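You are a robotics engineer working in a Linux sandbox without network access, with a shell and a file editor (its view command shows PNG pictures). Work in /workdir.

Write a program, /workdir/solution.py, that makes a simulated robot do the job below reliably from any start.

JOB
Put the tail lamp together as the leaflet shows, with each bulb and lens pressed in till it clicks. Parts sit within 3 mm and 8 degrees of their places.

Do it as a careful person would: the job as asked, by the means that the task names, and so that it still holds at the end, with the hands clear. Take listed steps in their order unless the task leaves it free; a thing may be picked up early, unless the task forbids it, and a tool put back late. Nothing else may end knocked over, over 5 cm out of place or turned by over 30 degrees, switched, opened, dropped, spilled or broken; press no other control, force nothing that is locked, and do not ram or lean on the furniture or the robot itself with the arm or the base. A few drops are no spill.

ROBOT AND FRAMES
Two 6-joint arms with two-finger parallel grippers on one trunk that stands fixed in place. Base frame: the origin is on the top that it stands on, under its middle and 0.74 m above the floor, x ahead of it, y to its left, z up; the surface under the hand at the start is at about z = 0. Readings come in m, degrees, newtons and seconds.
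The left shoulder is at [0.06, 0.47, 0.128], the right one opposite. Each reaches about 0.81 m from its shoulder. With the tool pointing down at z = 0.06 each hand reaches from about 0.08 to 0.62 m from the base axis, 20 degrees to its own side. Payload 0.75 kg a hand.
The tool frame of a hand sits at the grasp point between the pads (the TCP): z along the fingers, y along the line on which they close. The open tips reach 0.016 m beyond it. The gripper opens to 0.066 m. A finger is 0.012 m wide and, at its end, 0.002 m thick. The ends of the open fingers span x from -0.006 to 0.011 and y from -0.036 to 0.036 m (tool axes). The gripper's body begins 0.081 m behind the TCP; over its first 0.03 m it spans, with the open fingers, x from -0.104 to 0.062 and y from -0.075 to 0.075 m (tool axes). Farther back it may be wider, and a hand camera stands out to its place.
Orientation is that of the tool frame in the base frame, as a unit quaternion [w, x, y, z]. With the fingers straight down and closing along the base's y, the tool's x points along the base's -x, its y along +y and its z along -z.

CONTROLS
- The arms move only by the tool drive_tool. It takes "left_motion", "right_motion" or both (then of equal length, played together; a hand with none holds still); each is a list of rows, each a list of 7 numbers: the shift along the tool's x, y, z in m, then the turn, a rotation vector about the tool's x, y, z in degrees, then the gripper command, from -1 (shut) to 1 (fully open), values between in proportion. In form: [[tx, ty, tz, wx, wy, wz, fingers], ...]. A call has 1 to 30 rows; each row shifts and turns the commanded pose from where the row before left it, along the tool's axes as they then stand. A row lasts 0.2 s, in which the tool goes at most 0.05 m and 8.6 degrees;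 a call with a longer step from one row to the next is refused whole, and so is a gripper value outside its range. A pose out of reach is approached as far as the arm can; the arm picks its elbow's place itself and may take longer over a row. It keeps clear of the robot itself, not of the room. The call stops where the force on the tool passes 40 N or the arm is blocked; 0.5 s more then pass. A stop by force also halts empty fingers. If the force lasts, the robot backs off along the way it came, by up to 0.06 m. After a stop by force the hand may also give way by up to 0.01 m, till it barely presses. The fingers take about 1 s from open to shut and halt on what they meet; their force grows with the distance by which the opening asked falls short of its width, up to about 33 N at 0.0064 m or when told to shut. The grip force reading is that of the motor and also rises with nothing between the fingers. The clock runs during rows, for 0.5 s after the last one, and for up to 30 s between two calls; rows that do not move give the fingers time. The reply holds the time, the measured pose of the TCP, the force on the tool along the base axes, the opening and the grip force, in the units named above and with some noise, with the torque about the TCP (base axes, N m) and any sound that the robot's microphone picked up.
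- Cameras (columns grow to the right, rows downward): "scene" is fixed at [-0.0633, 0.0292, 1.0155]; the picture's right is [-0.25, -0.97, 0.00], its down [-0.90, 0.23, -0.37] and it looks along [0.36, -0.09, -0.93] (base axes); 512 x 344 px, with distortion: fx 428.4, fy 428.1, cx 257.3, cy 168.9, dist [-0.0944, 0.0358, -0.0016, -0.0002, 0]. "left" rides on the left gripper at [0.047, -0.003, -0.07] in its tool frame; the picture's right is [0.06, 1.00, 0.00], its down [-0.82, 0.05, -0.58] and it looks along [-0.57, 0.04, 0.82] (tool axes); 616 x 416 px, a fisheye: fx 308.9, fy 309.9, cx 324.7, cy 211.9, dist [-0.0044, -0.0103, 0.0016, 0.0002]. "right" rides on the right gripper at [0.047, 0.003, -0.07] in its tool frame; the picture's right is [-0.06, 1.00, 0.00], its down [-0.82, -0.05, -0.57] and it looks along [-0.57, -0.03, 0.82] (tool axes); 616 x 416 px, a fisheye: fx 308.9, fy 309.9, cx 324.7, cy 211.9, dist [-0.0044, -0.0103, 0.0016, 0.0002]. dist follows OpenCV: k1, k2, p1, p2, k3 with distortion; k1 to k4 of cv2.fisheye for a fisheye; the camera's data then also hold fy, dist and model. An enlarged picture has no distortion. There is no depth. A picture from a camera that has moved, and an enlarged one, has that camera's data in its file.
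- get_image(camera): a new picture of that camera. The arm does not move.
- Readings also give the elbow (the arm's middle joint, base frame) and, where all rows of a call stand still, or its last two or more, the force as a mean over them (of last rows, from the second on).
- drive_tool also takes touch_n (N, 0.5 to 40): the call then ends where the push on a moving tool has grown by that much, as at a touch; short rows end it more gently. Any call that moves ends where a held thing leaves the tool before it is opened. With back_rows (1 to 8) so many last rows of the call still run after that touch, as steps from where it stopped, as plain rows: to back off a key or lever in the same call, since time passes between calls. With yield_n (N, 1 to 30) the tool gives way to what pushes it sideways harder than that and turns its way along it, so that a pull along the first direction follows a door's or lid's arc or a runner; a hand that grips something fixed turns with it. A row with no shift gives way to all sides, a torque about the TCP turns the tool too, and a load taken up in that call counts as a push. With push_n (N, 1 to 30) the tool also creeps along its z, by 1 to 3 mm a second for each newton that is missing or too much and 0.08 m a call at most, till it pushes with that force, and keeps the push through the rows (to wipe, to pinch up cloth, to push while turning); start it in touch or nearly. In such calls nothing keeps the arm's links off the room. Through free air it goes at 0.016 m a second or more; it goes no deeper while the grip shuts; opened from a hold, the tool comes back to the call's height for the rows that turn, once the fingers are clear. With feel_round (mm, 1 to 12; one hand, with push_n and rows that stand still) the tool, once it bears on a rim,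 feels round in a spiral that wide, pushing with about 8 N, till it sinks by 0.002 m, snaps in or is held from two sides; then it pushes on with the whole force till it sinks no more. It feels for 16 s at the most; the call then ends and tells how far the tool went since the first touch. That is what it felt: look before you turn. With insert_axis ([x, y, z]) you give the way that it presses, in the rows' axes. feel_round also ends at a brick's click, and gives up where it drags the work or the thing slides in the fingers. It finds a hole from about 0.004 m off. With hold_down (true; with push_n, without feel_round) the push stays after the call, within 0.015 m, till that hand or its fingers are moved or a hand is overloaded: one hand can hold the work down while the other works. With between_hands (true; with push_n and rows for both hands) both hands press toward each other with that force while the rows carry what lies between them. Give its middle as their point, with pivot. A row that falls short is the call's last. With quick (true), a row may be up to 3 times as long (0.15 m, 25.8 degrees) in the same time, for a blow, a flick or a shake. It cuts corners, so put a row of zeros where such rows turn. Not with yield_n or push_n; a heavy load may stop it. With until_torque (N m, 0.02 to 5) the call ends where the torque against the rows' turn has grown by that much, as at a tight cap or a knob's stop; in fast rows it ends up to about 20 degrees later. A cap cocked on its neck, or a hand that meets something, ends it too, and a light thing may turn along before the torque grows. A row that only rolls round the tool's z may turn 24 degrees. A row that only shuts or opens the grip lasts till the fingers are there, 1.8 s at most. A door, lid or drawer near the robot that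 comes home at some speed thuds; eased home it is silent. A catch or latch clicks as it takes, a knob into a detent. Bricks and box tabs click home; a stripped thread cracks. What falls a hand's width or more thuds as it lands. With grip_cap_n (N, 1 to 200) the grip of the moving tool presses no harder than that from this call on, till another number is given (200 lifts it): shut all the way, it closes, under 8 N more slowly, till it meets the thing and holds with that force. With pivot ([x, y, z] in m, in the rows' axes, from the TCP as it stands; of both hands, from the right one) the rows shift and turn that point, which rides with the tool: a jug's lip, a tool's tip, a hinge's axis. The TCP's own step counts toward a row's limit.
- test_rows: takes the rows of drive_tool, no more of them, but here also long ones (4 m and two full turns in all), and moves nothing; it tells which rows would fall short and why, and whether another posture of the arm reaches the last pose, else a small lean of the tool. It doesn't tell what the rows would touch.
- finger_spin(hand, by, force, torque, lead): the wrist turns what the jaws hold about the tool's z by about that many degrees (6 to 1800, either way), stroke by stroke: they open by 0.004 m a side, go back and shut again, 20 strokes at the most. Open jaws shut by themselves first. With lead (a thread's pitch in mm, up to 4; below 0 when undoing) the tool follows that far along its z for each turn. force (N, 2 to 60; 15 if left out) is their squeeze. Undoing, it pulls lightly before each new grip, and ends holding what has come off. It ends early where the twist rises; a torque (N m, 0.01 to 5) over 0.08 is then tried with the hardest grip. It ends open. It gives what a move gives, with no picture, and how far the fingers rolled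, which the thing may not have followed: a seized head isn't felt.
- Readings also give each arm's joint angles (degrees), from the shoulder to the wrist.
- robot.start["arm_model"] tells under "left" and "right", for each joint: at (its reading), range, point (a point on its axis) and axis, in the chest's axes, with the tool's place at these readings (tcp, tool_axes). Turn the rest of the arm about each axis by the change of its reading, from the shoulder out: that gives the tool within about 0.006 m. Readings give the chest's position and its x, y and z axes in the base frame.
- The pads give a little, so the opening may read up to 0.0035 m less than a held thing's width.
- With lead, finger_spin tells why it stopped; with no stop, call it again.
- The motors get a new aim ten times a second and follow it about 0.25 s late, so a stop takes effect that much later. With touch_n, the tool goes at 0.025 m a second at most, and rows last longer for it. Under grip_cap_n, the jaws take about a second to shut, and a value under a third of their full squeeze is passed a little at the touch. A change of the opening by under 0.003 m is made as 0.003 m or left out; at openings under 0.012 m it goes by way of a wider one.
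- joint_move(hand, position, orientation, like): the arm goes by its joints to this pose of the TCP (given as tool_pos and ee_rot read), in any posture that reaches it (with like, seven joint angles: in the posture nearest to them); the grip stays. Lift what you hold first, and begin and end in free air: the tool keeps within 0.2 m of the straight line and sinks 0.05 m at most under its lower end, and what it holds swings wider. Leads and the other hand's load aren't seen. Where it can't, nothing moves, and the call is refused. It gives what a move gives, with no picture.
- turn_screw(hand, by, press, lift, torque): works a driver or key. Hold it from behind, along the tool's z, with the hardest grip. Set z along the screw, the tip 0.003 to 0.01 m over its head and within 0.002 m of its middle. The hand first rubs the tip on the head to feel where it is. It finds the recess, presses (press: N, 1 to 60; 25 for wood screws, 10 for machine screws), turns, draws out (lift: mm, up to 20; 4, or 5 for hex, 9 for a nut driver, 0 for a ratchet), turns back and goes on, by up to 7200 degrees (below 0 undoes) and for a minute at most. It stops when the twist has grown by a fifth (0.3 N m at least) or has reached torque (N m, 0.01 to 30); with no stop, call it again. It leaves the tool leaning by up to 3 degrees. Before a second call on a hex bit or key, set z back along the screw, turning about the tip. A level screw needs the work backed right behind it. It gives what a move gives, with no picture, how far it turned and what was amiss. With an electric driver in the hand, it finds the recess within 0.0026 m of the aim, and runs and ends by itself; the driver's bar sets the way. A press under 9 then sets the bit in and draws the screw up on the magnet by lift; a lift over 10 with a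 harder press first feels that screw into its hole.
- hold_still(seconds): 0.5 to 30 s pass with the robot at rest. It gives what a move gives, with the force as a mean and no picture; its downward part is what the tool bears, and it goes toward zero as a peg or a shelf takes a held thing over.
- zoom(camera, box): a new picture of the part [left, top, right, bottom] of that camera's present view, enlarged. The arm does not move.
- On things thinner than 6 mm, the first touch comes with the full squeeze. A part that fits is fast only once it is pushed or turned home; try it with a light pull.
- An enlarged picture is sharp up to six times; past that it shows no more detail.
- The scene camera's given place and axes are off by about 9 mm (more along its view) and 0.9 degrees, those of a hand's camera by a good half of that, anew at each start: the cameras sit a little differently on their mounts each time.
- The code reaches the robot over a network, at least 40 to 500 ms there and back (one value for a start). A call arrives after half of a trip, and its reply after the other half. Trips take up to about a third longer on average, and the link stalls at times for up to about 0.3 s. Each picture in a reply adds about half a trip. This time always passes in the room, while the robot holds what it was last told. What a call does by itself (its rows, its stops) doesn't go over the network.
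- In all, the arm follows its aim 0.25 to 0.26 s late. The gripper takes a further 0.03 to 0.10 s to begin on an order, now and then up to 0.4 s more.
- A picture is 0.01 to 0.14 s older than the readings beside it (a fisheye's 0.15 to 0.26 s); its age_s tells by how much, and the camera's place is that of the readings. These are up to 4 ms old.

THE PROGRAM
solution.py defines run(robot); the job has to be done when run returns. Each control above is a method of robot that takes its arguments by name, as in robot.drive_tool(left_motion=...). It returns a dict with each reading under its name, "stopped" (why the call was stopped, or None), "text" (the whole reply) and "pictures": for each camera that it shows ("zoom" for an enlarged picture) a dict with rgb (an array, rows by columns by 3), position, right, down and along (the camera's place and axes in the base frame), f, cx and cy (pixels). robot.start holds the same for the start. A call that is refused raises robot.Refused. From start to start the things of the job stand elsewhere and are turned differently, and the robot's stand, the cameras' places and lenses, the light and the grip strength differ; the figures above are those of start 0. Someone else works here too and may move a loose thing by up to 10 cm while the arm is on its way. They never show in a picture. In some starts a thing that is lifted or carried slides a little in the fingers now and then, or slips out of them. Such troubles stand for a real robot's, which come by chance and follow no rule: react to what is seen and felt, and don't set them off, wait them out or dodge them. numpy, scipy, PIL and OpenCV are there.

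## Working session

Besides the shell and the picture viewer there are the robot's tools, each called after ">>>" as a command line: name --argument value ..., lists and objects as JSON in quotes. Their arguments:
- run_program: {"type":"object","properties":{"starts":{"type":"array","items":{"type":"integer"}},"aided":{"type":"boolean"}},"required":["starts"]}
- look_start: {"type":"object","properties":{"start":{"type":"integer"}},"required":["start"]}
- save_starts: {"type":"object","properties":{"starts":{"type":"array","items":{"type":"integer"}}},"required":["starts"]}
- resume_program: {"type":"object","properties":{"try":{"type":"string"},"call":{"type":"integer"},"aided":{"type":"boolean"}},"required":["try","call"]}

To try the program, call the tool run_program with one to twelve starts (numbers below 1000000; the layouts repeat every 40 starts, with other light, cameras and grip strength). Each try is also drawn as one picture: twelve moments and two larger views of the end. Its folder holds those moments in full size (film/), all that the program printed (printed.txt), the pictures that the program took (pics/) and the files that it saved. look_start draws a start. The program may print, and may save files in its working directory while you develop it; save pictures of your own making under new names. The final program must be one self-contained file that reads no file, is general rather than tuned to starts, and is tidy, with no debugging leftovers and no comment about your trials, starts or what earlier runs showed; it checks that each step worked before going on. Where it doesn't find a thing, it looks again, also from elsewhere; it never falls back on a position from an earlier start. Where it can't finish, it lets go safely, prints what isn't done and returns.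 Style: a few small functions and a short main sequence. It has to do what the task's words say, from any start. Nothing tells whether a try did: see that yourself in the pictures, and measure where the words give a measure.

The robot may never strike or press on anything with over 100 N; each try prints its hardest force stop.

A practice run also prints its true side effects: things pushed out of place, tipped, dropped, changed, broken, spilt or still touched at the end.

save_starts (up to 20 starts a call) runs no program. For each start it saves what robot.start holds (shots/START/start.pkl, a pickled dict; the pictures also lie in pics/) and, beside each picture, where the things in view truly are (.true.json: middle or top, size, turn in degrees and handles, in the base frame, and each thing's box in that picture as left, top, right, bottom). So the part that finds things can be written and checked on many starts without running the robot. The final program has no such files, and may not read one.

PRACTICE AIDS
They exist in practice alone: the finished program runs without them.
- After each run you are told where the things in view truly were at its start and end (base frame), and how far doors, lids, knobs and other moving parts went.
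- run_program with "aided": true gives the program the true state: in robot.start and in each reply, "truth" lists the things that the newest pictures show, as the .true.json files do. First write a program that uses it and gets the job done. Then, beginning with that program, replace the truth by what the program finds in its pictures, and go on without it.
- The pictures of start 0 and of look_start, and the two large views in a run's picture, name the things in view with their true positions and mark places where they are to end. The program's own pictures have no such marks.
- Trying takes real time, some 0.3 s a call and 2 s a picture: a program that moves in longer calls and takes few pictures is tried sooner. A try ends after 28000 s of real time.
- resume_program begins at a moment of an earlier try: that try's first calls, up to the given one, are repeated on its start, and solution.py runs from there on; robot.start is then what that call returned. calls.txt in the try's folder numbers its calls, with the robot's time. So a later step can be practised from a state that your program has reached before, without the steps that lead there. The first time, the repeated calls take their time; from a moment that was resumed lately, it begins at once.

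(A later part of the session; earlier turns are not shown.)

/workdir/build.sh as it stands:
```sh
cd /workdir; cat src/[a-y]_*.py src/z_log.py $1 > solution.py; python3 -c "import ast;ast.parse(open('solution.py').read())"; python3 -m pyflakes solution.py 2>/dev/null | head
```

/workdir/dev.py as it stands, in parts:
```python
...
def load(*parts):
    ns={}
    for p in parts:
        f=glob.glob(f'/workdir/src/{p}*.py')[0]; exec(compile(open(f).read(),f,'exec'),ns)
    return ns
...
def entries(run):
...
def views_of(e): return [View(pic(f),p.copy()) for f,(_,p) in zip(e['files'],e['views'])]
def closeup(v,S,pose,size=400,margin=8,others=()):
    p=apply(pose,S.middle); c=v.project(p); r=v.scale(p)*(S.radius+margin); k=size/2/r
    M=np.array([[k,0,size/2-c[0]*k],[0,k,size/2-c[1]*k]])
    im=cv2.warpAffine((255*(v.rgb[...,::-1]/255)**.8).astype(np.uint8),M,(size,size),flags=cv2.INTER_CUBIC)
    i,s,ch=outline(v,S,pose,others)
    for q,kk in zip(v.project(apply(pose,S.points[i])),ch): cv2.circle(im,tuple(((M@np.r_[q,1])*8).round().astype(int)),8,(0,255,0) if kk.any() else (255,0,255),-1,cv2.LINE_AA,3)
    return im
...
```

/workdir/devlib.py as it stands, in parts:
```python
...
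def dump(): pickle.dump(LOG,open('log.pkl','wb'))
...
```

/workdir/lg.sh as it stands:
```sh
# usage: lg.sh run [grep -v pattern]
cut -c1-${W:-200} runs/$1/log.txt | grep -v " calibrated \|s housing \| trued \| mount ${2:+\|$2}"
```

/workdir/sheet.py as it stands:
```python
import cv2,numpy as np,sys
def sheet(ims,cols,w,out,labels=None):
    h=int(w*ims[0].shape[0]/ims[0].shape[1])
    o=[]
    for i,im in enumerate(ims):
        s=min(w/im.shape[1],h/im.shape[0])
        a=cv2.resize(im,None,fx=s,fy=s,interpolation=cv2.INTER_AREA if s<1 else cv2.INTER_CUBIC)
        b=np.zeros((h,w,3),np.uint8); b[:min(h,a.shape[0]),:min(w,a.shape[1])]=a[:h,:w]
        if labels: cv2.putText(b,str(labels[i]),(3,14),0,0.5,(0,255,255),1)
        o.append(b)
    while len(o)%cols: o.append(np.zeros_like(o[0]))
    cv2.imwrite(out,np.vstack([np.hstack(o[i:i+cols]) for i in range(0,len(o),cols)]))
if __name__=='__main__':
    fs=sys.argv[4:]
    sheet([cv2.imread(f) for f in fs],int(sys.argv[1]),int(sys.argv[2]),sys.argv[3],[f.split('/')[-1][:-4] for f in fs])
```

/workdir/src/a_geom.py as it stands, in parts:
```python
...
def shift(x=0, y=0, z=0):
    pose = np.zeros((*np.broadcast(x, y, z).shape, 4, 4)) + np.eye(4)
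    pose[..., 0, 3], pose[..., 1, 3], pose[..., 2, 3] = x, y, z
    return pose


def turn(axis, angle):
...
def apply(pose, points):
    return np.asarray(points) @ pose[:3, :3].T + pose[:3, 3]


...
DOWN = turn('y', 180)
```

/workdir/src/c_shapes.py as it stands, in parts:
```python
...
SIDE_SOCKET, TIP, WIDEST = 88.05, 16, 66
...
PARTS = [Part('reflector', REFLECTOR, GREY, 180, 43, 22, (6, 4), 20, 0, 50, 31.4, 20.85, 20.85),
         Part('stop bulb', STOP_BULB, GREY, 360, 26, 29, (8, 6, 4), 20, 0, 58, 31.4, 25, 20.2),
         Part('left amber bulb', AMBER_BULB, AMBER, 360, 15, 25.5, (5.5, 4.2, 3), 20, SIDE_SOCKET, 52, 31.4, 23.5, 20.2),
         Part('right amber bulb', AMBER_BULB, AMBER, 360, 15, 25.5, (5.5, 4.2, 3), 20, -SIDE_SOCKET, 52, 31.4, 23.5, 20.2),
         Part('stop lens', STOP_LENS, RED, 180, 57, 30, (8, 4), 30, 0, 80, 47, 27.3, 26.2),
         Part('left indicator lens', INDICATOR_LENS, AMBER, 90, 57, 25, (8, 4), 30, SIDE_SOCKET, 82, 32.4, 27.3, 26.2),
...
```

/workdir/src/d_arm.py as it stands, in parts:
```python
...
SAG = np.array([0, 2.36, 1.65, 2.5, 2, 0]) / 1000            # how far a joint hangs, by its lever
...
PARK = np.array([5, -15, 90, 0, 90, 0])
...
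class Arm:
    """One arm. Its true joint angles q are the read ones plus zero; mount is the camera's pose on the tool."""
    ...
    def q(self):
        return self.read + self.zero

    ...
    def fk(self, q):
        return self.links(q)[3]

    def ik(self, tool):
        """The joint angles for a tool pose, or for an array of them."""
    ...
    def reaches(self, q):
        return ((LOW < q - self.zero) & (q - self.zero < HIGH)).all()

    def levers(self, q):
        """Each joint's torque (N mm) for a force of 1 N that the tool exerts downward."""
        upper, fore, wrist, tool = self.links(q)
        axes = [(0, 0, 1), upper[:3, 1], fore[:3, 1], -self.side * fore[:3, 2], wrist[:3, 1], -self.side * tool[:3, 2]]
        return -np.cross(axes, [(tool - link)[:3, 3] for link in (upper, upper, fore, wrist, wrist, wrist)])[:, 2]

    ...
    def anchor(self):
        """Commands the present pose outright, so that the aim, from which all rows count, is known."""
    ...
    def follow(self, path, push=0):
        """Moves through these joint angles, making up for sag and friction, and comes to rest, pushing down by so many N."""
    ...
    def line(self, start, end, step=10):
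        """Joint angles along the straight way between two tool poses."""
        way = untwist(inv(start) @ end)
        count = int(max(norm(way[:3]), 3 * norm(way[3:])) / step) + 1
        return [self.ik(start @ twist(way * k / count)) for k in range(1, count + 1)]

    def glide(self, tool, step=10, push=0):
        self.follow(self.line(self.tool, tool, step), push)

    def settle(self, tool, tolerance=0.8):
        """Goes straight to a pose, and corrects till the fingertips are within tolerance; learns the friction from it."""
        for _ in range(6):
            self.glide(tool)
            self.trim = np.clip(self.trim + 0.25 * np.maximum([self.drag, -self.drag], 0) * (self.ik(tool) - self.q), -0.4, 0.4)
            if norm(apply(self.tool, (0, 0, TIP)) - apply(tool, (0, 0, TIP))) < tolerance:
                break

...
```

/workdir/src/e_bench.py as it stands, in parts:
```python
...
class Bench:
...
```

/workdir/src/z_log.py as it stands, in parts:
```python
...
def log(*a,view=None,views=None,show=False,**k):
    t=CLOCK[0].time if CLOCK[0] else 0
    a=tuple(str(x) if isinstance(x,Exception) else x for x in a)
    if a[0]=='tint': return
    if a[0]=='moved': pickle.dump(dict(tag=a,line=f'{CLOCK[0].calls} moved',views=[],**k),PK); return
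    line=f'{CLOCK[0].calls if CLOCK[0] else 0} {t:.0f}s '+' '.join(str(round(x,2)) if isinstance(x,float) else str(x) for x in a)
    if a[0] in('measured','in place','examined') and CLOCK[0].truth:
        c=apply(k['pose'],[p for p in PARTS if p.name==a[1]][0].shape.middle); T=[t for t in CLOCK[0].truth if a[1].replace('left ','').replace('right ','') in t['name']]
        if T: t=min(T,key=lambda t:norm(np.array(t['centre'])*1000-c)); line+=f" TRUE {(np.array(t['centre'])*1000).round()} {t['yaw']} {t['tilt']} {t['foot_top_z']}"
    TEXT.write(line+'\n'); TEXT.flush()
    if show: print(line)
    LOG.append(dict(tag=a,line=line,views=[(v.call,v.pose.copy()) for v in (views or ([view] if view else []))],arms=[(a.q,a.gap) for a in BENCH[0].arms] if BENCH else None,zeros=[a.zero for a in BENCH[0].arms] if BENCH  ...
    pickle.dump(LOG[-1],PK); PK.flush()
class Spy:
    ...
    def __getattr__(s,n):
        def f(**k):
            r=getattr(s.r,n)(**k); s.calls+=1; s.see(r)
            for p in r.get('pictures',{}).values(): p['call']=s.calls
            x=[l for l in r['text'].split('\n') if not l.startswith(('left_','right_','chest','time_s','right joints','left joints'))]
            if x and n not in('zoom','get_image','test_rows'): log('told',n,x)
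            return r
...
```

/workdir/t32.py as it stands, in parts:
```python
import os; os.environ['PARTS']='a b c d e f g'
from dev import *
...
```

```bash
cd /workdir && W=190 sh lg.sh 020_start8 | grep -A60 'surveyed' | cut -c1-190; echo; W=190 sh lg.sh 020_start13 | grep -A14 'surveyed'
```

```text
113 227s surveyed
115 229s spot reflector [(0.93, 2), (0.51, 94), (0.48, 67)]
116 229s examined reflector 0.98 [235.5 454.1  12.9] [0. 0. 1.] TRUE [238. 452.  13.] 158.0 0 [0.0, 0.026]
116 229s plan reflector left True 1.69 0 0 [317.3  30.9  20.9]
119 234s pregrasp reflector 0.98 0.98 [-0.2 -0.7  0.2 -0.1 -0.1 -0. ]
122 240s gripped reflector 42.3 18.7 [-0.9  0.3  0.2 -0.1  0.  -0.1]
125 246s measured reflector 0.94 [-0.   0.4 -5.4  0.3  0.1  0.2] [-2.8 -0.  46.1  0.4 -0.  -0.5] TRUE [312.  30.  59.] 89.0 1 [0.045, 0.072]
126 249s told drive_tool ['stopped in row 3 (left hand): the held thing left the tool; the commanded pose is now the measured one']
126 249s TROUBLE reflector stopped in row 3 (left hand): the held thing left the tool; the commanded pose is now the measured one
132 257s spot reflector [(0.58, 3), (0.56, 68), (0.51, 70)]
133 257s examined reflector 0.58 [318.   34.5  12.8] [ 0. -0.  1.] TRUE [315.  30.  33.] 91.0 0 [0.02, 0.046]
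135 259s spot reflector [(0.58, 3), (0.55, 68), (0.54, 28)]
136 259s examined reflector 0.53 [317.7  36.3  13. ] [ 0. -0.  1.] TRUE [315.  30.  33.] 91.0 0 [0.02, 0.046]
145 273s spot reflector [(0.66, 62), (0.61, 15), (0.46, 84)]
147 275s spot reflector [(0.66, 14), (0.54, 86), (0.52, 61)]
148 275s examined reflector 0.56 [230.  247.8  11.8] [-0.  0.  1.] TRUE [315.  30.  33.] 91.0 0 [0.02, 0.046]
150 278s spot reflector [(0.64, 6), (0.57, 61), (0.52, 78)]
151 278s examined reflector 0.6 [231.  247.9  12.1] [-0.  0.  1.] TRUE [315.  30.  33.] 91.0 0 [0.02, 0.046]
153 281s spot reflector [(0.64, 14), (0.58, 62), (0.51, 70)]
154 281s examined reflector 0.41 [216.5 248.4  12.8] [0. 0. 1.] TRUE [315.  30.  33.] 91.0 0 [0.02, 0.046]
156 284s spot reflector [(0.67, 77), (0.59, 115), (0.58, 60)]
158 286s spot reflector [(0.66, 16), (0.61, 43), (0.53, 68)]
159 286s examined reflector 0.6 [231.7 249.3  12.2] [-0.  0.  1.] TRUE [315.  30.  33.] 91.0 0 [0.02, 0.046]
161 289s spot reflector [(0.68, 99), (0.44, 78), (0.33, 103)]
163 292s spot reflector [(0.65, 66), (0.59, 20), (0.46, 85)]
164 292s examined reflector 0.38 [214.6 246.4  12.9] [ 0. -0.  1.] TRUE [315.  30.  33.] 91.0 0 [0.02, 0.046]
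166 296s spot reflector [(0.54, 59), (0.48, 54), (0.47, 118)]
168 298s spot reflector [(0.56, 12), (0.52, 75), (0.45, 131)]
169 298s examined reflector 0.67 [315.6  34.6  14. ] [-0. -0.  1.] TRUE [315.  30.  33.] 91.0 0 [0.02, 0.046]
169 298s TROUBLE reflector found no way to take hold of the reflector
173 305s spot reflector [(0.57, 5), (0.53, 72), (0.49, 110)]
174 305s examined reflector 0.67 [317.3  34.9  14.4] [-0. -0.  1.] TRUE [315.  30.  33.] 91.0 0 [0.02, 0.046]
174 305s plan reflector left False 11.06 20 20 [390.  350.    0.5]
177 315s pregrasp reflector 0.49 0.49 [ 4.9  1.9  0.2  0.  -0.2 -0.9]
177 315s TROUBLE reflector the reflector is not where it was
182 323s spot reflector [(0.56, 4), (0.51, 64), (0.48, 89)]
183 323s examined reflector 0.52 [317.9  35.7  12.7] [0. 0. 1.] TRUE [315.  30.  33.] 91.0 0 [0.02, 0.046]
185 326s spot reflector [(0.57, 6), (0.52, 64), (0.51, 26)]
186 326s examined reflector 0.55 [317.7  35.6  12.9] [ 0. -0.  1.] TRUE [315.  30.  33.] 91.0 0 [0.02, 0.046]
195 339s spot reflector [(0.64, 60), (0.61, 18), (0.47, 85)]
197 341s spot reflector [(0.64, 14), (0.57, 86), (0.53, 56)]
198 341s examined reflector 0.56 [230.1 248.1  12. ] [-0.  0.  1.] TRUE [315.  30.  33.] 91.0 0 [0.02, 0.046]
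200 344s spot reflector [(0.67, 2), (0.61, 58), (0.53, 70)]
201 344s examined reflector 0.56 [231.4 248.   12.6] [-0. -0.  1.] TRUE [315.  30.  33.] 91.0 0 [0.02, 0.046]
203 347s spot reflector [(0.66, 12), (0.54, 84), (0.53, 58)]
204 347s examined reflector 0.56 [230.2 247.8  12.5] [-0.  0.  1.] TRUE [315.  30.  33.] 91.0 0 [0.02, 0.046]
206 350s spot reflector [(0.68, 76), (0.61, 115), (0.6, 62)]
208 352s spot reflector [(0.65, 22), (0.54, 83), (0.54, 56)]
209 352s examined reflector 0.61 [230.6 262.5  12.4] [-0.  0.  1.] TRUE [315.  30.  33.] 91.0 0 [0.02, 0.046]
211 355s spot reflector [(0.68, 99), (0.44, 78), (0.33, 94)]
213 358s spot reflector [(0.66, 66), (0.61, 20), (0.46, 84)]
214 358s examined reflector 0.37 [214.8 246.5  13.3] [ 0. -0.  1.] TRUE [315.  30.  33.] 91.0 0 [0.02, 0.046]
216 362s spot reflector [(0.53, 59), (0.47, 54), (0.44, 122)]
218 364s spot reflector [(0.56, 12), (0.54, 73), (0.44, 117)]
219 364s examined reflector 0.67 [314.3  30.6  14.6] [-0. -0.  1.] TRUE [315.  30.  33.] 91.0 0 [0.02, 0.046]
219 364s TROUBLE reflector found no way to take hold of the reflector
223 372s spot reflector [(0.6, 5), (0.53, 68), (0.51, 110)]
224 372s examined reflector 0.67 [317.6  35.3  14.5] [-0.  0.  1.] TRUE [315.  30.  33.] 91.0 0 [0.02, 0.046]
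224 372s plan reflector left False 11.21 5 5 [390.  350.    0.5]
227 382s pregrasp reflector 0.63 0.64 [-0.5  1.3 -0.1  0.5 -0.   0. ]
235 394s gripped reflector 64.3 19.3 [ 1.2  0.7  0.1 -0.1  0.2 -0.1]

89 189s surveyed
90 191s told drive_tool ['head pan, tilt: [3.3, 62.4]']
91 191s spot reflector [(0.88, 2), (0.57, 82), (0.47, 104)]
92 191s examined reflector 0.97 [304.2 315.3  13.4] [0. 0. 1.] TRUE [310. 312.  13.] 107.0 0 [0.0, 0.026]
92 191s plan reflector left True 1.55 0 0 [315.8  31.9  20.9]
93 196s told drive_tool ['head pan, tilt: [3.3, 62.4]']
94 198s told drive_tool ['head pan, tilt: [3.3, 62.4]']
95 198s pregrasp reflector 0.97 0.97 [ 0.6 -0.9 -0.3 -0.1 -0.2  0. ]
96 200s told drive_tool ['head pan, tilt: [3.3, 62.4]']
97 201s told drive_tool ['head pan, tilt: [3.3, 62.4]']
98 203s told drive_tool ['head pan, tilt: [3.3, 62.4]']
99 204s told drive_tool ['head pan, tilt: [3.3, 62.4]']
100 205s told drive_tool ['head pan, tilt: [3.3, 62.4]']
101 206s told drive_tool ['head pan, tilt: [3.3, 62.4]']
102 208s told drive_tool ['head pan, tilt: [3.3, 62.4]']
```

```bash
cd /workdir && sed -i "s/'left joints'))/'left joints','head pan'))/" src/z_log.py && sed -i 's/| mount /| mount \\|head pan/' lg.sh && grep -ho 'head pan, tilt: [^]]*' runs/020_start*/log.txt | sort | uniq -c; W=170 sh lg.sh 020_start7 'spot' | grep -B30 -m1 'NO SNAP' | head -24; W=190 sh lg.sh 020_start13 | grep -A14 'surveyed'; cat > t33.py <<'E'
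import os; os.environ['PARTS']='a b c d e f g'
from dev import *
ims=[]
for run,tag,name,rng in (('020_start5','measured','right amber bulb',(261,291,292)),('020_start7','measured','stop bulb',range(0,200))):
  L=entries(run); E=[e for e in L if e['tag'][0] in (tag,'in place') and e['tag'][1]==name and int(e['line'].split()[0]) in rng]
  S=[p for p in PARTS if p.name==name][0].shape
  for e in E if len(E)<4 else [E[0],E[-3],E[-2]]:
    for v in views_of(e):
        im=closeup(v,S,e['pose'],380,25); cv2.putText(im,run[-2:]+' '+e['line'][:30],(5,15),0,.5,(255,255,255)); ims.append(im)
print(len(ims))
while len(ims)%4: ims.append(ims[0]*0)
cv2.imwrite('v/a.png',np.vstack([np.hstack(ims[i:i+4]) for i in range(0,len(ims),4)]))
E
python3 t33.py
```

```text
    361 head pan, tilt: [-6.1, 66.2
    458 head pan, tilt: [10.9, 65.8
    317 head pan, tilt: [3.3, 62.4
90 212s measured reflector 0.92 [ 0.5  0.4 -0.1  0.1 -0.1  0. ] [ 0.9  1.7 49.9  0.1 -0.3  0.2] TRUE [266. -18.  62.] -90.0 0 [0.049, 0.076]
97 220s measured reflector 0.9 [-0.5  0.1  0.  -0.   0.2 -0.3] [-0.1  0.7 34.9  0.2  0.1 -0.3] TRUE [265. -19.  47.] -90.0 0 [0.034, 0.061]
98 223s lowered [5.1, -11.7, 5.3] [-0.1 -0.6 -0.4]
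99 223s measured reflector 0.94 [ 0.4  0.2  0.1 -0.1 -0.1  0.3] [ 0.3 -0.4 20.6 -0.  -0.2  0.6] TRUE [265. -21.  33.] -89.0 0 [0.02, 0.046]
102 228s in place reflector 0.88 [ 0.1  0.1 -0.3 -0.   0.2  0.5] TRUE [265. -20.  33.] -89.0 0 [0.02, 0.046]
108 243s examined stop bulb 0.87 [ 126.7 -102.8   12.8] [ 0.6 -0.8 -0. ] TRUE [ 124. -101.   13.] -167.0 90 [-0.005, 0.031]
108 243s plan stop bulb right False 30.31 12 16 [ 345.7 -224.1   15.5]
112 259s pregrasp stop bulb 0.9 0.85 [-0.5 -0.1 -0.5 -0.   0.1 -0.6]
117 267s gripped stop bulb 24.2 19.0 [ 0.  -0.5  0.4  0.   0.  -0.3]
130 292s examined stop bulb 0.76 [ 354.3 -245.3   14.4] [ 1. -0.  0.] TRUE [ 351. -245.   13.] 25.0 90 [-0.005, 0.031]
130 292s plan stop bulb right True 14.7 54 35 [267.2 -20.6  25. ]
133 300s pregrasp stop bulb 0.94 0.78 [ 1.6  1.   1.   0.1 -3.5 -0.8]
139 309s gripped stop bulb 24.6 19.0 [-0.3  0.   0.5  0.  -0.   0.1]
142 317s measured stop bulb 0.89 [-0.3  0.3 -2.7  0.7 -1.3  0.9] [-2.6 -1.5 57.2  0.9 -4.6  0.4] TRUE [261. -21.  85.] -56.0 0 [0.062, 0.108]
145 321s measured stop bulb 0.91 [ 0.4  0.9 -0.6  1.5 -1.1 -0.4] [ 0.2  0.5 57.9  1.5 -1.3 -0.5] TRUE [265. -20.  85.] -57.0 5 [0.061, 0.11]
152 329s measured stop bulb 0.82 [-0.2  1.5  0.2  2.5 -0.5  2. ] [-0.3  0.8 35.3  2.3 -0.4  2.2] TRUE [265. -20.  63.] -57.0 6 [0.038, 0.087]
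153 332s lowered [11.9, 13.7, 8.0] [ 3.  -0.3  1.8]
154 332s measured stop bulb 0.93 [-3.3 -1.  -0.3 -1.3  4.9 -2.6] [-0.2 -1.3 26.5 -1.2  4.  -2.4] TRUE [268. -20.  54.] -59.0 7 [0.029, 0.079]
159 344s in place stop bulb 0.62 [ 0.2  1.3  0.8 -0.4 -0.  -0.1] TRUE [265.  -4.  42.] -31.0 96 [0.021, 0.062]
167 356s press 4 [-1.2, 2.8, -2.0] [ 0.9  2.7 11.3] 0
168 358s press 8 [-0.9, 1.1, 1.2] [0.5 2.  9.7] 0
169 360s press 12 [-4.1, 7.1, 1.3] [ 1.9  2.9 12.1] 0
170 361s press 16 [-1.1, 2.5, 3.9] [ 1.3  3.2 14.9] 0
171 364s press 20 [-3.3, 9.2, 5.7] [ 1.2  3.1 16.4] 0
89 189s surveyed
91 191s spot reflector [(0.88, 2), (0.57, 82), (0.47, 104)]
92 191s examined reflector 0.97 [304.2 315.3  13.4] [0. 0. 1.] TRUE [310. 312.  13.] 107.0 0 [0.0, 0.026]
92 191s plan reflector left True 1.55 0 0 [315.8  31.9  20.9]
95 198s pregrasp reflector 0.97 0.97 [ 0.6 -0.9 -0.3 -0.1 -0.2  0. ]
104 210s gripped reflector 42.2 18.8 [-1.  -0.2 -0.  -0.2  0.   0.3]
107 215s measured reflector 0.92 [ 0.4  0.4 -2.2  0.1 -0.9 -0.3] [-4.6 -0.2 48.2  0.1 -1.  -0.4] TRUE [311.  30.  61.] 90.0 1 [0.047, 0.074]
111 219s measured reflector 0.91 [-0.1  0.3 -3.8 -0.2  0.8  0.1] [-1.1  0.  45.9 -0.1  0.9  0.1] TRUE [314.  30.  59.] 90.0 1 [0.045, 0.072]
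112 221s TROUBLE reflector stopped in row 4 (left hand): the held thing left the tool; the commanded pose is now the measured one
118 228s spot reflector [(0.47, 112), (0.46, 8), (0.44, 79)]
120 230s spot reflector [(0.48, 16), (0.47, 111), (0.44, 81)]
129 242s spot reflector [(0.65, 50), (0.6, 10), (0.43, 146)]
131 244s spot reflector [(0.64, 16), (0.53, 54), (0.46, 89)]
132 244s examined reflector 0.52 [224.2 248.7  13.5] [0. 0. 1.] TRUE [321.  30.  38.] 90.0 30 [0.016, 0.06]
134 246s spot reflector [(0.61, 21), (0.54, 128), (0.54, 66)]
5
```

View /workdir/v/a.png

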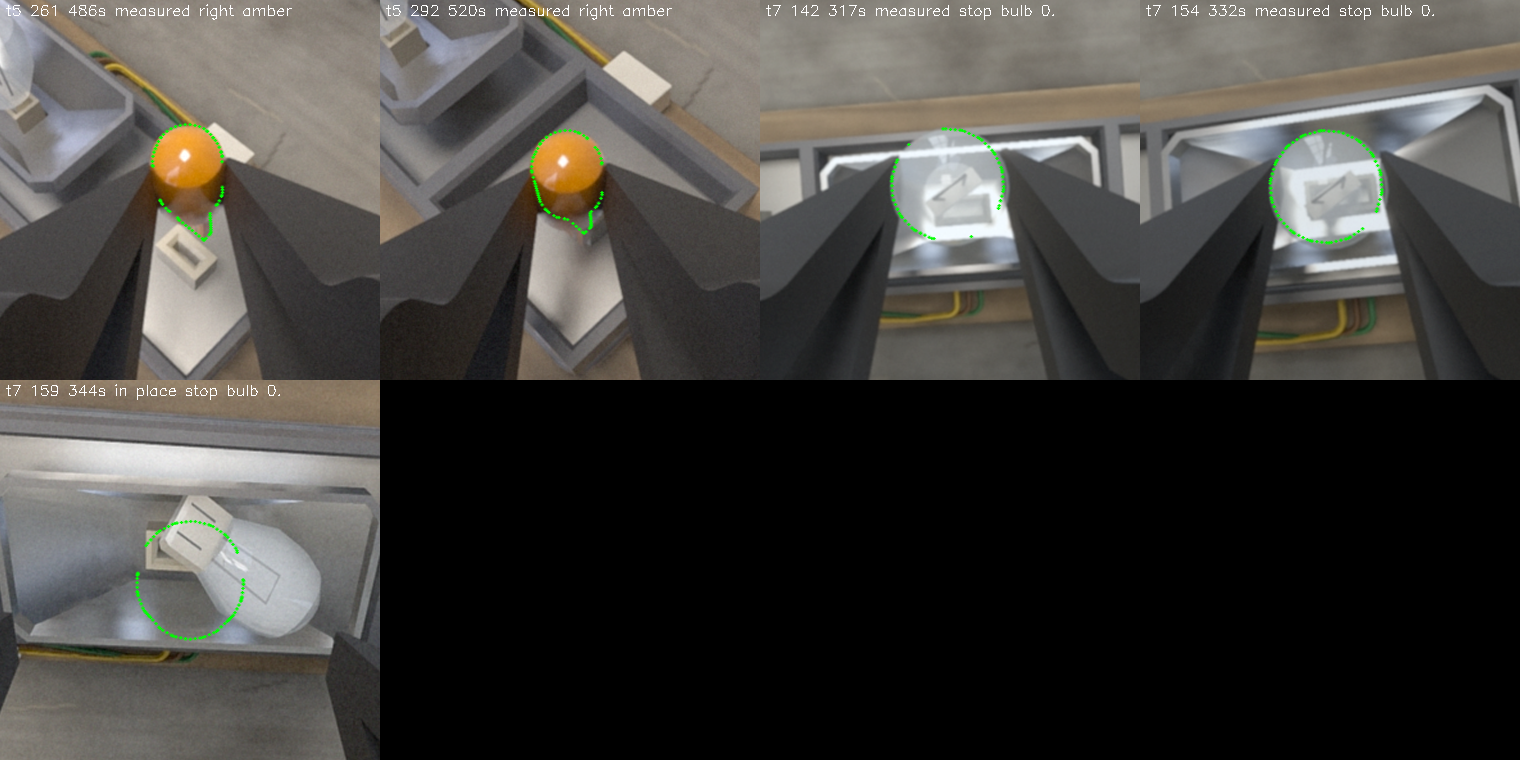

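```bash
cd /workdir && cat > t34.py <<'E'
import os; os.environ['PARTS']='a b c d e f g'
from dev import *
import re
for run in sorted(glob.glob('runs/020_*')+glob.glob('runs/019_*')):
    L=entries('/workdir/'+run); out=[]; one=set(); low={}
    for e in L:
        if e['tag'][0]=='measured':
            d=e['tag'][3]
            if 'bulb' in e['tag'][1] and len(e['views'])==1: one.add(e['tag'][1])
            if norm(d[:3])>2.5 and 'bulb' not in e['tag'][1]: out.append(f"{e['line'].split()[0]}:{e['tag'][1][-9:]}{d[:3].round()}")
            last=e['tag'][1]
        if e['tag'][0]=='lowered': low[last]=low.get(last,0)+1
    print(run[5:],' '.join(out[:6]),'| one view:',one,'| lowerings',list(low.values()))
E
python3 t34.py; W=170 sh lg.sh 020_start12 'spot' | grep -B22 -m1 'did not go in';  W=170 sh lg.sh 020_start10 'spot' | grep -B7 -m1 'TROUBLE'
```

```text
019_start1  | one view: set() | lowerings [1, 1, 1, 1, 1, 1, 1]
019_start2  | one view: set() | lowerings [1, 1, 1, 1, 2, 1, 1]
019_start29 354:stop lens[2. 0. 2.] 369:stop lens[-1.  1.  4.] 392:stop lens[-0.  1.  3.] 551:stop lens[1. 1. 3.] 586:stop lens[-1.  2. -1.] 650:stop lens[-3. -0.  0.] | one view: set() | lowerings [1, 1, 2, 1, 7]
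019_start6  | one view: set() | lowerings [1]
020_start0  | one view: set() | lowerings [1, 1, 1, 1, 1, 1, 1]
020_start10 367:stop lens[-0. -1. -5.] 457:ator lens[ 2. -1. -5.] 465:ator lens[-3.  1. -0.] 586:ator lens[-1.  1. -3.] | one view: set() | lowerings [1, 3, 1, 1, 1, 5, 1]
020_start11 326:stop lens[-1.  2.  1.] | one view: set() | lowerings [1, 1, 1, 1, 2, 1, 1]
020_start12 366:stop lens[0. 1. 2.] 374:stop lens[-0. -1. -2.] 376:stop lens[1. 2. 2.] 384:stop lens[-0. -2. -2.] 397:stop lens[1. 1. 2.] 420:stop lens[0. 2. 2.] | one view: set() | lowerings [1, 1, 1, 1, 13, 3, 1]
020_start13 111:reflector[-0.  0. -4.] | one view: set() | lowerings []
020_start3  | one view: set() | lowerings [1, 1]
020_start4  | one view: set() | lowerings [1, 1, 2, 3, 1, 1, 1]
020_start5  | one view: {'right amber bulb'} | lowerings [1, 1, 1, 3, 1, 1, 1]
020_start6 565:ator lens[-1. -2.  2.] 574:ator lens[-0. -0. -4.] | one view: {'right amber bulb'} | lowerings [1, 1, 1, 8, 1, 1, 1]
020_start7  | one view: {'stop bulb'} | lowerings [1, 1, 2, 1, 1, 1, 1]
020_start8 125:reflector[-0.  0. -5.] | one view: set() | lowerings []
020_start9 538:ator lens[2. 3. 1.] | one view: set() | lowerings [1, 1, 1, 2, 1, 1, 1]
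375 708s lowered [3.2, 6.8, 5.2] [-0.3 -2.1  0.4]
376 708s measured stop lens 0.87 [ 0.6  1.5  2.4 -0.5  0.2  0.1] [ -0.9  -3.6  30.   -0.1  -0.6 180. ] TRUE [315.  30.  50.] 90.0 0 [0.027, 0.074]
384 718s measured stop lens 0.89 [-0.4 -1.6 -2.2 -0.2 -0.5 -0. ] [  2.    1.7  46.8   0.7  -0.  179.9] TRUE [317.  34.  69.] 90.0 0 [0.045, 0.092]
391 727s measured stop lens 0.89 [ 0.   0.  -0.1  0.3 -0.2 -0.2] [  0.8  -1.   47.5   0.5   0.6 179.8] TRUE [316.  30.  70.] 90.0 1 [0.046, 0.094]
395 731s measured stop lens 0.87 [-0.4  0.1  0.1 -0.1  0.6  0.1] [   0.9    0.1   51.     0.9    0.2 -179.9] TRUE [316.  32.  73.] 90.0 1 [0.049, 0.097]
396 735s lowered [0.3, 1.5, 4.4] [ 0.7 -1.2  3.3]
397 735s measured stop lens 0.86 [ 0.9  1.5  1.9 -0.1 -0.5 -0. ] [  -0.1   -2.7   32.5   -1.     0.2 -179.9] TRUE [316.  31.  53.] 90.0 0 [0.03, 0.076]
404 744s measured stop lens 0.86 [-0.8 -0.9 -1.5  0.1 -0.1  0. ] [  -0.4    0.8   49.6   -0.1   -0.2 -179.9] TRUE [315.  34.  71.] 90.0 1 [0.048, 0.095]
411 752s measured stop lens 0.88 [ 0.  -0.7 -0.3  0.   0.1  0.1] [ -1.9  -2.   47.7   0.2   0.6 180. ] TRUE [313.  31.  70.] 90.0 1 [0.046, 0.094]
418 760s measured stop lens 0.88 [ 0.4 -0.4 -0.5  0.1 -0.4  0. ] [  -1.4   -0.2   49.9   -0.8   -0.4 -180. ] TRUE [314.  32.  72.] 90.0 1 [0.049, 0.096]
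419 764s lowered [3.5, 9.0, 4.9] [-1.1 -1.6  1.3]
420 764s measured stop lens 0.84 [ 0.2  2.   2.2 -0.4  0.7  0.2] [ -1.2  -3.6  30.8  -1.1  -0.4 180. ] TRUE [315.  30.  51.] 90.0 1 [0.027, 0.075]
426 771s measured stop lens 0.87 [-0.5 -1.  -1.2  1.2 -0.6  0.1] [   0.8    1.6   49.8   -0.9   -2.  -179.9] TRUE [316.  34.  71.] 90.0 1 [0.047, 0.095]
433 780s measured stop lens 0.88 [ 0.4 -1.5 -1.4 -0.8 -0.1 -0.2] [ -0.9   2.5  46.9   0.4  -1.4 179.7] TRUE [315.  33.  70.] 90.0 1 [0.045, 0.094]
440 789s measured stop lens 0.89 [-0.5  0.5  0.4 -0.1  0.5 -0.2] [  1.4  -0.5  49.3  -1.    0.2 179.8] TRUE [316.  31.  71.] 90.0 1 [0.047, 0.095]
447 798s measured stop lens 0.89 [ 0.2  0.2  0.  -0.1 -0.3  0. ] [  -0.7    0.5   49.7   -0.7   -0.2 -179.8] TRUE [315.  33.  72.] 90.0 1 [0.049, 0.096]
448 801s lowered [-4.3, -10.8, 0.8] [-0.8 -1.8  0.9]
449 801s measured stop lens 0.88 [-0.   1.8  2.3 -0.   0.8  0.2] [  -0.7   -3.6   30.4    1.2   -0.5 -179.8] TRUE [315.  30.  51.] 90.0 1 [0.027, 0.075]
457 811s measured stop lens 0.87 [-0.1 -1.4 -2.1 -0.6 -0.6 -0.3] [ -1.3  -0.7  51.6   1.4  -0.7 179.9] TRUE [314.  32.  74.] 90.0 0 [0.051, 0.097]
464 820s measured stop lens 0.87 [-0.2 -0.4 -0.1  0.5  0.4 -0. ] [  0.4  -0.8  51.7  -0.6   0.8 180. ] TRUE [316.  32.  74.] 90.0 1 [0.05, 0.098]
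465 823s lowered [2.3, 6.8, 3.3] [-0.3 -1.6  0.6]
466 823s measured stop lens 0.86 [ 0.3  1.7  2.   0.4  0.5 -0.1] [ -0.5  -3.3  29.9  -0.4   0.2 179.9] TRUE [315.  30.  50.] 90.0 0 [0.027, 0.074]
467 826s TROUBLE stop lens the stop lens did not go in
204 358s press 4 [0.4, 0.4, 5.3] [-0.2 -0.1  0.2] 0
205 359s press 8 [4.8, -8.5, 11.7] [-0.6 -0.6  0.5] 0
206 360s press 12 [3.4, -7.4, 15.7] [ 0.3 -0.   1.2] 1
209 363s in place stop bulb 0.89 [-0.6  0.1 -0.1  0.1  1.5  0.2] TRUE [315.  30.  43.] 90.0 0 [0.02, 0.066]
214 373s examined left amber bulb 0.95 [259.2 357.6   8.4] [0. 1. 0.] TRUE [265. 356.   8.] 80.0 90 [0.0, 0.015]
214 373s plan left amber bulb left False 36.26 0 0 [439.  222.6   8. ]
217 386s pregrasp left amber bulb 0.97 0.92 [ 0.2 -0.4 -0.3 -0.4 -0.  -0.4]
224 395s TROUBLE left amber bulb stopped in row 3 (left hand): the force on the tool passed its limit at 42 N (the readings are from after the stop); the commanded pose i
```

```bash
cd /workdir && cat > t35.py <<'E'
import os; os.environ['PARTS']='a b c d e f g'
from dev import *
R=[]
for run in sorted(glob.glob('runs/020_*')+glob.glob('runs/019_*')):
    L=entries('/workdir/'+run); last={}
    for e in L:
        if e['tag'][0]=='moved':
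            n=e['tag'][1]; c=int(e['line'].split()[0])
            if n in last: R.append(dict(run=run,arm=n,call=c,prev=last[n],push=e['tag'][2],**{k:e[k] for k in('goal','read','aim','drag','trim','force')}))
            last[n]=e['read']
pickle.dump(R,open('moves.pkl','wb')); print(len(R))
# plot: error vs wanted step for joints 0..4
W=500;ims=[]
for j in (0,1,2,3,4,5):
    im=np.full((400,W,3),255,np.uint8)
    for x in np.arange(-1.5,1.6,.5): cv2.line(im,(int(W/2+x*160),0),(int(W/2+x*160),400),(220,220,220))
    for y in np.arange(-1.5,1.6,.5): cv2.line(im,(0,int(200-y*160)),(W,int(200-y*160)),(220,220,220))
    for r in R:
        d=r['goal']-r['prev']
        if abs(d[:3]).max()<1.5 and not r['push']:
            cv2.circle(im,(int(W/2+d[j]*160),int(200-(r['read']-r['goal'])[j]*160)),1,(200,0,0) if r['arm']=='left' else (0,0,220),-1)
    cv2.putText(im,f'q{j+1}',(5,20),0,.7,(0,0,0)); ims.append(im)
cv2.imwrite('v/a.png',np.vstack([np.hstack(ims[:3]),np.hstack(ims[3:])]))
for r in R:
    if 'start12' in r['run'] and 377<=r['call']<=396: print(r['call'],'want',(r['goal']-r['prev'])[:5],'err',(r['read']-r['goal'])[:5],'trim',r['trim'][0,:3],r['trim'][1,:3])
E
python3 t35.py
```

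```text
5135
377 want [ 0.   -0.31 -3.43  0.    3.74] err [-0.01 -0.24  1.25  0.1  -1.05] trim [ 0.23  0.4  -0.4 ] [ 0.13 -0.08 -0.4 ]
378 want [ 0.04  2.3  -5.1  -0.21  3.21] err [-0.05 -0.31  0.74 -0.03 -0.15] trim [ 0.23  0.4  -0.4 ] [ 0.13 -0.08 -0.4 ]
379 want [ 0.05  0.31 -0.74  0.03  0.15] err [-0.05 -0.15  0.46  0.22 -0.36] trim [ 0.23  0.4  -0.4 ] [ 0.13 -0.08 -0.4 ]
380 want [ 0.05  0.15 -0.46 -0.22  0.36] err [-0.08 -0.12  0.19 -0.03  0.21] trim [ 0.24  0.4  -0.4 ] [ 0.13 -0.08 -0.4 ]
381 want [ 0.08  0.12 -0.19  0.03 -0.21] err [ 0.1  -0.14  0.32 -0.11 -0.11] trim [ 0.25  0.4  -0.4 ] [ 0.13 -0.08 -0.4 ]
382 want [-0.1   0.14 -0.32  0.11  0.11] err [-0.07 -0.19  0.39  0.12  0.16] trim [ 0.23  0.4  -0.4 ] [ 0.13 -0.08 -0.4 ]
383 want [ 0.07  0.19 -0.39 -0.12 -0.16] err [-0.03  0.38 -0.35 -0.07  0.14] trim [ 0.23  0.4  -0.4 ] [ 0.15 -0.08 -0.4 ]
385 want [ 0.21 -1.    1.09 -0.44 -0.26] err [ 0.09  0.12  0.15 -0.08 -0.17] trim [ 0.23  0.3  -0.4 ] [ 0.15 -0.08 -0.31]
386 want [-0.09 -0.12 -0.15  0.08  0.17] err [-0.06 -0.08  0.38  0.06 -0.49] trim [ 0.21  0.3  -0.4 ] [ 0.15 -0.11 -0.31]
387 want [ 0.06  0.08 -0.38 -0.06  0.49] err [-0.02 -0.11  0.47 -0.11  0.  ] trim [ 0.21  0.3  -0.4 ] [ 0.16 -0.1  -0.4 ]
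388 want [ 0.02  0.11 -0.47  0.11 -0.  ] err [-0.06  0.17 -0.24 -0.01  0.03] trim [ 0.21  0.33 -0.4 ] [ 0.16 -0.1  -0.4 ]
389 want [ 0.06 -0.17  0.24  0.01 -0.03] err [-0.06  0.16  0.13  0.11 -0.01] trim [ 0.22  0.28 -0.4 ] [ 0.16 -0.1  -0.34]
390 want [ 0.06 -0.16 -0.13 -0.11  0.01] err [-0.06 -0.11  0.88  0.07 -0.59] trim [ 0.22  0.28 -0.4 ] [ 0.16 -0.14 -0.34]
392 want [ 0.07 -0.34 -0.04 -0.11 -0.1 ] err [-0.05 -0.16  0.44  0.05 -0.27] trim [ 0.23  0.28 -0.4 ] [ 0.16 -0.11 -0.4 ]
393 want [ 0.05  0.16 -0.44 -0.05  0.27] err [-0.08  0.03  0.18 -0.05 -0.16] trim [ 0.24  0.28 -0.4 ] [ 0.16 -0.07 -0.4 ]
394 want [ 0.08 -0.03 -0.18  0.05  0.16] err [ 0.02 -0.01  0.03  0.05 -0.01] trim [ 0.25  0.28 -0.4 ] [ 0.16 -0.07 -0.4 ]
396 want [-0.22  0.73  3.35  0.49 -3.73] err [-0.1  -0.44  0.    0.15  0.47] trim [ 0.25  0.28 -0.4 ] [ 0.16 -0.07 -0.4 ]
```

View /workdir/v/a.png

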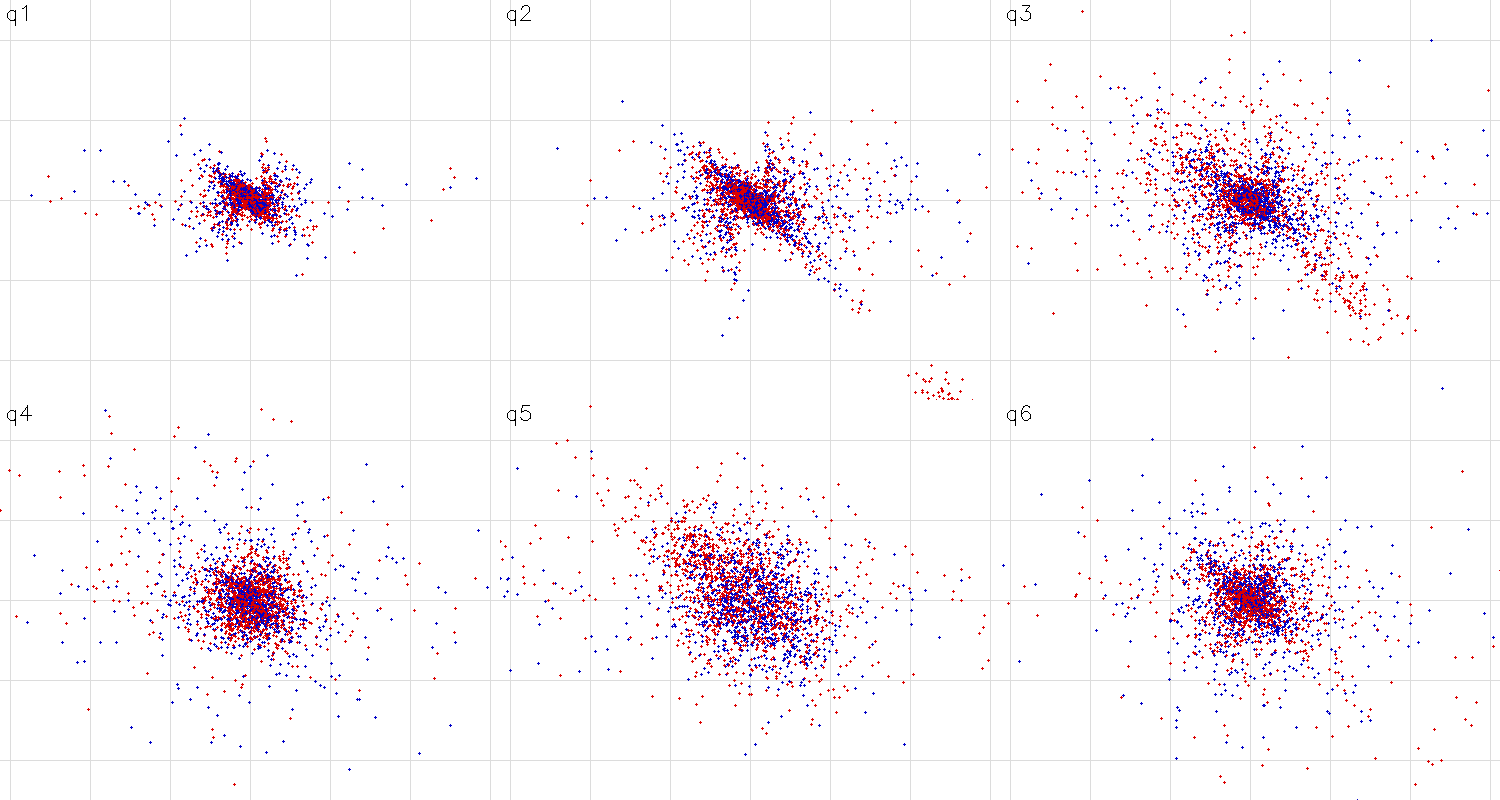

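```bash
cd /workdir && cat > t36.py <<'E'
import os; os.environ['PARTS']='a b c d e f g'
from dev import *
R=pickle.load(open('moves.pkl','rb'))
A=Arm.__new__(Arm)
for run in ('020_start12','020_start6','020_start4','020_start10','019_start29'):
  for name in ('left','right'):
    A.side=1 if name=='left' else -1
    M=[r for r in R if r['run'].endswith(run) and r['arm']==name and not r['push']]
    out=[]
    for chunk in np.array_split(np.arange(len(M)),6):
        # where the arm rests against the aim, less the modelled sag, in mm
        d=np.array([(A.fk(M[i]['read']-SAG*A.levers(M[i]['read']))-A.fk(M[i]['aim']))[:3,3] for i in chunk])
        out.append(str(np.median(d,0).round(1)))
    print(run,name[0],len(M),' '.join(out))
E
python3 t36.py; grep -h told runs/020_start*/log.txt | grep -v "head pan, tilt: [^]]*\]'\]$" | cut -d' ' -f3- | sed 's/[0-9.]\+/N/g' | sort | uniq -c | sort -rn | cut -c1-220
```

```text
020_start12 l 123 [-0.2 -0.2  0.5] [ 0.   0.2 -0.1] [ 0.2 -0.4 -0.4] [ 0.2 -0.   0.5] [ 0.3 -0.  -0.2] [-0.1 -0.7  0.4]
020_start12 r 377 [ 0.  -0.2  0.4] [-0.2 -0.3 -0.5] [-0.4 -0.2  0.3] [-0.3 -0.1  0.1] [-0.1 -0.4  0.6] [-0.5 -0.4  0.2]
020_start6 l 232 [-0.2  0.   0.3] [-0.3 -0.1  0.3] [ 0.1 -0.4  0.8] [-0.1 -0.3  1.7] [ 0.4 -0.   0.4] [-0.3  0.   0.3]
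020_start6 r 113 [ 0.7 -0.9  0.1] [ 0.3 -0.3 -0.1] [-0.5 -0.2  1.2] [-0.1  0.1 -0.3] [-0.4 -0.6 -0.7] [-0.2 -0.3 -0. ]
020_start4 l 140 [-0.4  0.6  0.7] [ 0.5 -0.5 -0.2] [ 0.2 -0.6 -0.1] [ 0.5 -0.5  0.2] [ 0.6 -0.4  1. ] [-0.4 -0.5 -0.2]
020_start4 r 194 [-0.2  0.1 -0.5] [0.2 0.7 0.8] [0.5 0.8 0.9] [ 0.1 -0.2 -0.6] [ 0.2  0.5 -0.1] [0.3 0.6 0.1]
020_start10 l 161 [-0.2  0.7  0.3] [-0.1  0.3 -0.8] [-0.3  0.   0.1] [ 0.2  0.1 -0.6] [-0.2 -0.2 -0.3] [ 0.  -0.   0.6]
020_start10 r 208 [ 0.  -0.8  0.3] [-0.1 -0.8 -1.3] [-0.  -0.  -0.1] [0.1 0.1 0.2] [ 0.3 -0.1 -0.9] [0.4 0.1 0.1]
019_start29 l 106 [-1.1  0.2  0.9] [-0.8  0.4  0.1] [0.1 0.1 1. ] [ 0.1  0.1 -0.7] [ 0.4 -0.2  0.8] [ 0.3  0.7 -0. ]
019_start29 r 374 [-0.4 -0.6  0.6] [-0.   0.6 -0.1] [ 0.6  0.  13.7] [ 0.4  0.8 14.1] [0.4 0.7 3.9] [-0.7 -0.9  0.9]
    313 told drive_tool ['head pan, tilt: [N, N]', 'stops so far: N, the hardest at N N']
    159 told drive_tool ['stops so far: N, the hardest at N N']
     39 told drive_tool ['heard: snap']
      8 told drive_tool ["left hand out of reach, approached as far as the arm can: row N (row N: the arm would meet the robot's body; short by N m and N degrees)"]
      5 told drive_tool ['head pan, tilt: [N, N]', 'heard: snap', 'stops so far: N, the hardest at N N']
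      5 told drive_tool ['head pan, tilt: [-N, N]', 'heard: snap']
      3 told drive_tool ['heard: snap', 'stops so far: N, the hardest at N N']
      2 told drive_tool ['stopped in row N (left hand): the held thing left the tool; the commanded pose is now the measured one']
      1 told joint_move ['stops so far: N, the hardest at N N']
      1 told joint_move ['head pan, tilt: [N, N]', 'stops so far: N, the hardest at N N']
      1 told drive_tool ['stops so far: N, the hardest at N N', 'stopped in row N (right hand): the force on the tool passed its limit at N N (the readings are from after the stop); the commanded pose is now the measured
      1 told drive_tool ['head pan, tilt: [N, N]', 'stops so far: N, the hardest at N N', 'stopped in row N (left hand): the force on the tool passed its limit at N N (the readings are from after the stop); the commanded
      1 told drive_tool ['head pan, tilt: [N, N]', 'stopped in row N (left hand): the held thing left the tool; the commanded pose is now the measured one']
      1 told drive_tool ['head pan, tilt: [N, N]', 'heard: snap']
```

```bash
cd /workdir && cat > exp2.py <<'E'

def settle2(self, tool, way, tolerance, gain, least, back):
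    goal = self.ik(tool)
    run_up = goal - self.ik(shift(*-back * way) @ tool)
    run_up = np.copysign(np.maximum(abs(run_up), least), run_up)
    out=[]
    for _ in range(4):
        self.follow([goal - run_up * k for k in (1, 1, 0.6, 0.25, 0)])
        self.trim = np.clip(self.trim + gain * np.maximum([self.drag, -self.drag], 0) * (goal - self.q), -0.8, 0.8)
        out.append(apply(self.tool, (0, 0, TIP)) - apply(tool, (0, 0, TIP)))
        if norm(out[-1]*(1,1,.5)) < tolerance:
            break
    return out

def run(robot):
    robot = Spy(robot)
    bench = Bench(robot); rng=np.random.default_rng(1); res={}
    for arm in bench.arms:
        arm.anchor(); arm.follow([np.r_[arm.q[0], PARK[1:5], arm.q[5]], PARK])
    for arm in bench.arms:
        s=arm.side
        for x,y,yaw,lean in ((315,-30,0,0),(315,58,90,50),(265,20,0,0),(380,240,40,0),(215,90,90,35)):
            T=shift(x,y*s,125)@turn('z',-yaw*s)@turn('y',-lean)@DOWN
            if not arm.reaches(arm.ik(T)): print('no',x,y); continue
            arm.follow([arm.ik(shift(z=40)@T)])
            for method in ('old',(.7,.5,8),(.7,.8,12),(.7,0,8)):
                arm.trim[:]=0
                for k in range(3):
                    G=shift(*rng.uniform(-2,2,3))@T; c=robot.calls
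                    if k==0: arm.glide(shift(z=20)@G)
                    if method=='old': arm.settle(G,.63); out=[apply(arm.tool, (0, 0, TIP)) - apply(G, (0, 0, TIP))]
                    else: out=settle2(arm,G,np.array([0,0,-1.]),.5,*method)
                    n=robot.calls-c
                    H=shift(z=-4)@G; arm.glide(H,3)
                    e=apply(arm.tool, (0, 0, TIP)) - apply(H, (0, 0, TIP))
                    res.setdefault(method,[]).append((n,out[-1],e,out,arm.name,x,y))
                    arm.glide(shift(z=4)@G)
        arm.follow([PARK])
    pickle.dump(res,open('res.pkl','wb'))
    for m,r in res.items():
        print(m,'calls',np.mean([x[0] for x in r]).round(1),'settled',np.sqrt(np.mean([x[1]**2 for x in r],0)).round(2).tolist(),'after',np.sqrt(np.mean([x[2]**2 for x in r],0)).round(2).tolist())
E
sh build.sh exp2.py
```

```text
(no output)
```

>>> run_program --starts '[12,6]' --aided true

```text
start 12: the program ran to its end; ended at 1378 s after 770 calls; force stops 0; side effects: none; picture: runs/021_start12/film.png
truly, at the start (base frame, m): lamp reflector middle [0.026, 0.178, 0.013], turned -54.0 degrees; stop bulb middle [0.424, 0.056, 0.013], turned -41.0 degrees; amber bulb middle [0.405, -0.114, 0.008], turned 23.0 degrees; stop lens middle [0.332, -0.296, 0.023], turned 24.0 degrees; indicator lens middle [0.128, -0.15, 0.02], turned -59.0 degrees; indicator lens middle [0.299, -0.186, 0.02], turned 19.0 degrees; leaflet middle [0.574, 0.03, 0.133], turned -90.0 degrees
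truly, at the end (base frame, m): lamp reflector middle [0.026, 0.178, 0.013], turned -54.0 degrees; stop bulb middle [0.424, 0.056, 0.013], turned -41.0 degrees; amber bulb middle [0.492, 0.297, 0.008], turned 75.0 degrees; amber bulb middle [0.405, -0.114, 0.008], turned 23.0 degrees; stop lens middle [0.332, -0.296, 0.023], turned 24.0 degrees; indicator lens middle [0.128, -0.15, 0.02], turned -59.0 degrees; indicator lens middle [0.299, -0.186, 0.02], turned 19.0 degrees
old calls 5.1 settled [0.41, 0.56, 1.4] after [0.76, 0.83, 2.02]
(0.7, 0.5, 8) calls 4.0 settled [0.88, 0.72, 1.39] after [0.68, 0.79, 1.86]
(0.7, 0.8, 12) calls 3.9 settled [0.57, 0.64, 1.77] after [0.75, 0.61, 1.71]
(0.7, 0, 8) calls 4.2 settled [0.6, 0.84, 1.97] after [0.63, 0.6, 2.25]

start 6: the program ran to its end; ended at 1440 s after 795 calls; force stops 0; side effects: none; picture: runs/021_start6/film.png
truly, at the start (base frame, m): lamp reflector middle [0.404, -0.013, 0.013], turned 151.0 degrees; stop bulb middle [0.15, 0.165, 0.013], turned 176.0 degrees; amber bulb middle [0.336, 0.317, 0.008], turned 126.0 degrees; amber bulb middle [0.364, 0.212, 0.008], turned 16.0 degrees; stop lens middle [0.12, -0.066, 0.023], turned -114.0 degrees; indicator lens middle [0.273, -0.278, 0.02], turned 162.0 degrees; indicator lens middle [0.403, -0.243, 0.02], turned 160.0 degrees; leaflet middle [0.576, 0.036, 0.133], turned -89.0 degrees
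truly, at the end (base frame, m): lamp reflector middle [0.404, -0.013, 0.013], turned 151.0 degrees; stop bulb middle [0.15, 0.165, 0.013], turned 176.0 degrees; amber bulb middle [0.336, 0.317, 0.008], turned 126.0 degrees; amber bulb middle [0.364, 0.212, 0.008], turned 16.0 degrees; stop lens middle [0.12, -0.066, 0.023], turned -114.0 degrees; indicator lens middle [0.273, -0.278, 0.02], turned 162.0 degrees; indicator lens middle [0.403, -0.243, 0.02], turned 160.0 degrees
old calls 5.3 settled [0.92, 0.77, 2.38] after [1.02, 1.27, 1.47]
(0.7, 0.5, 8) calls 4.1 settled [1.09, 1.03, 2.3] after [0.92, 0.98, 2.16]
(0.7, 0.8, 12) calls 4.2 settled [0.92, 0.72, 1.91] after [1.08, 0.75, 1.63]
(0.7, 0, 8) calls 4.3 settled [1.2, 0.86, 2.04] after [1.23, 1.15, 2.28]
```

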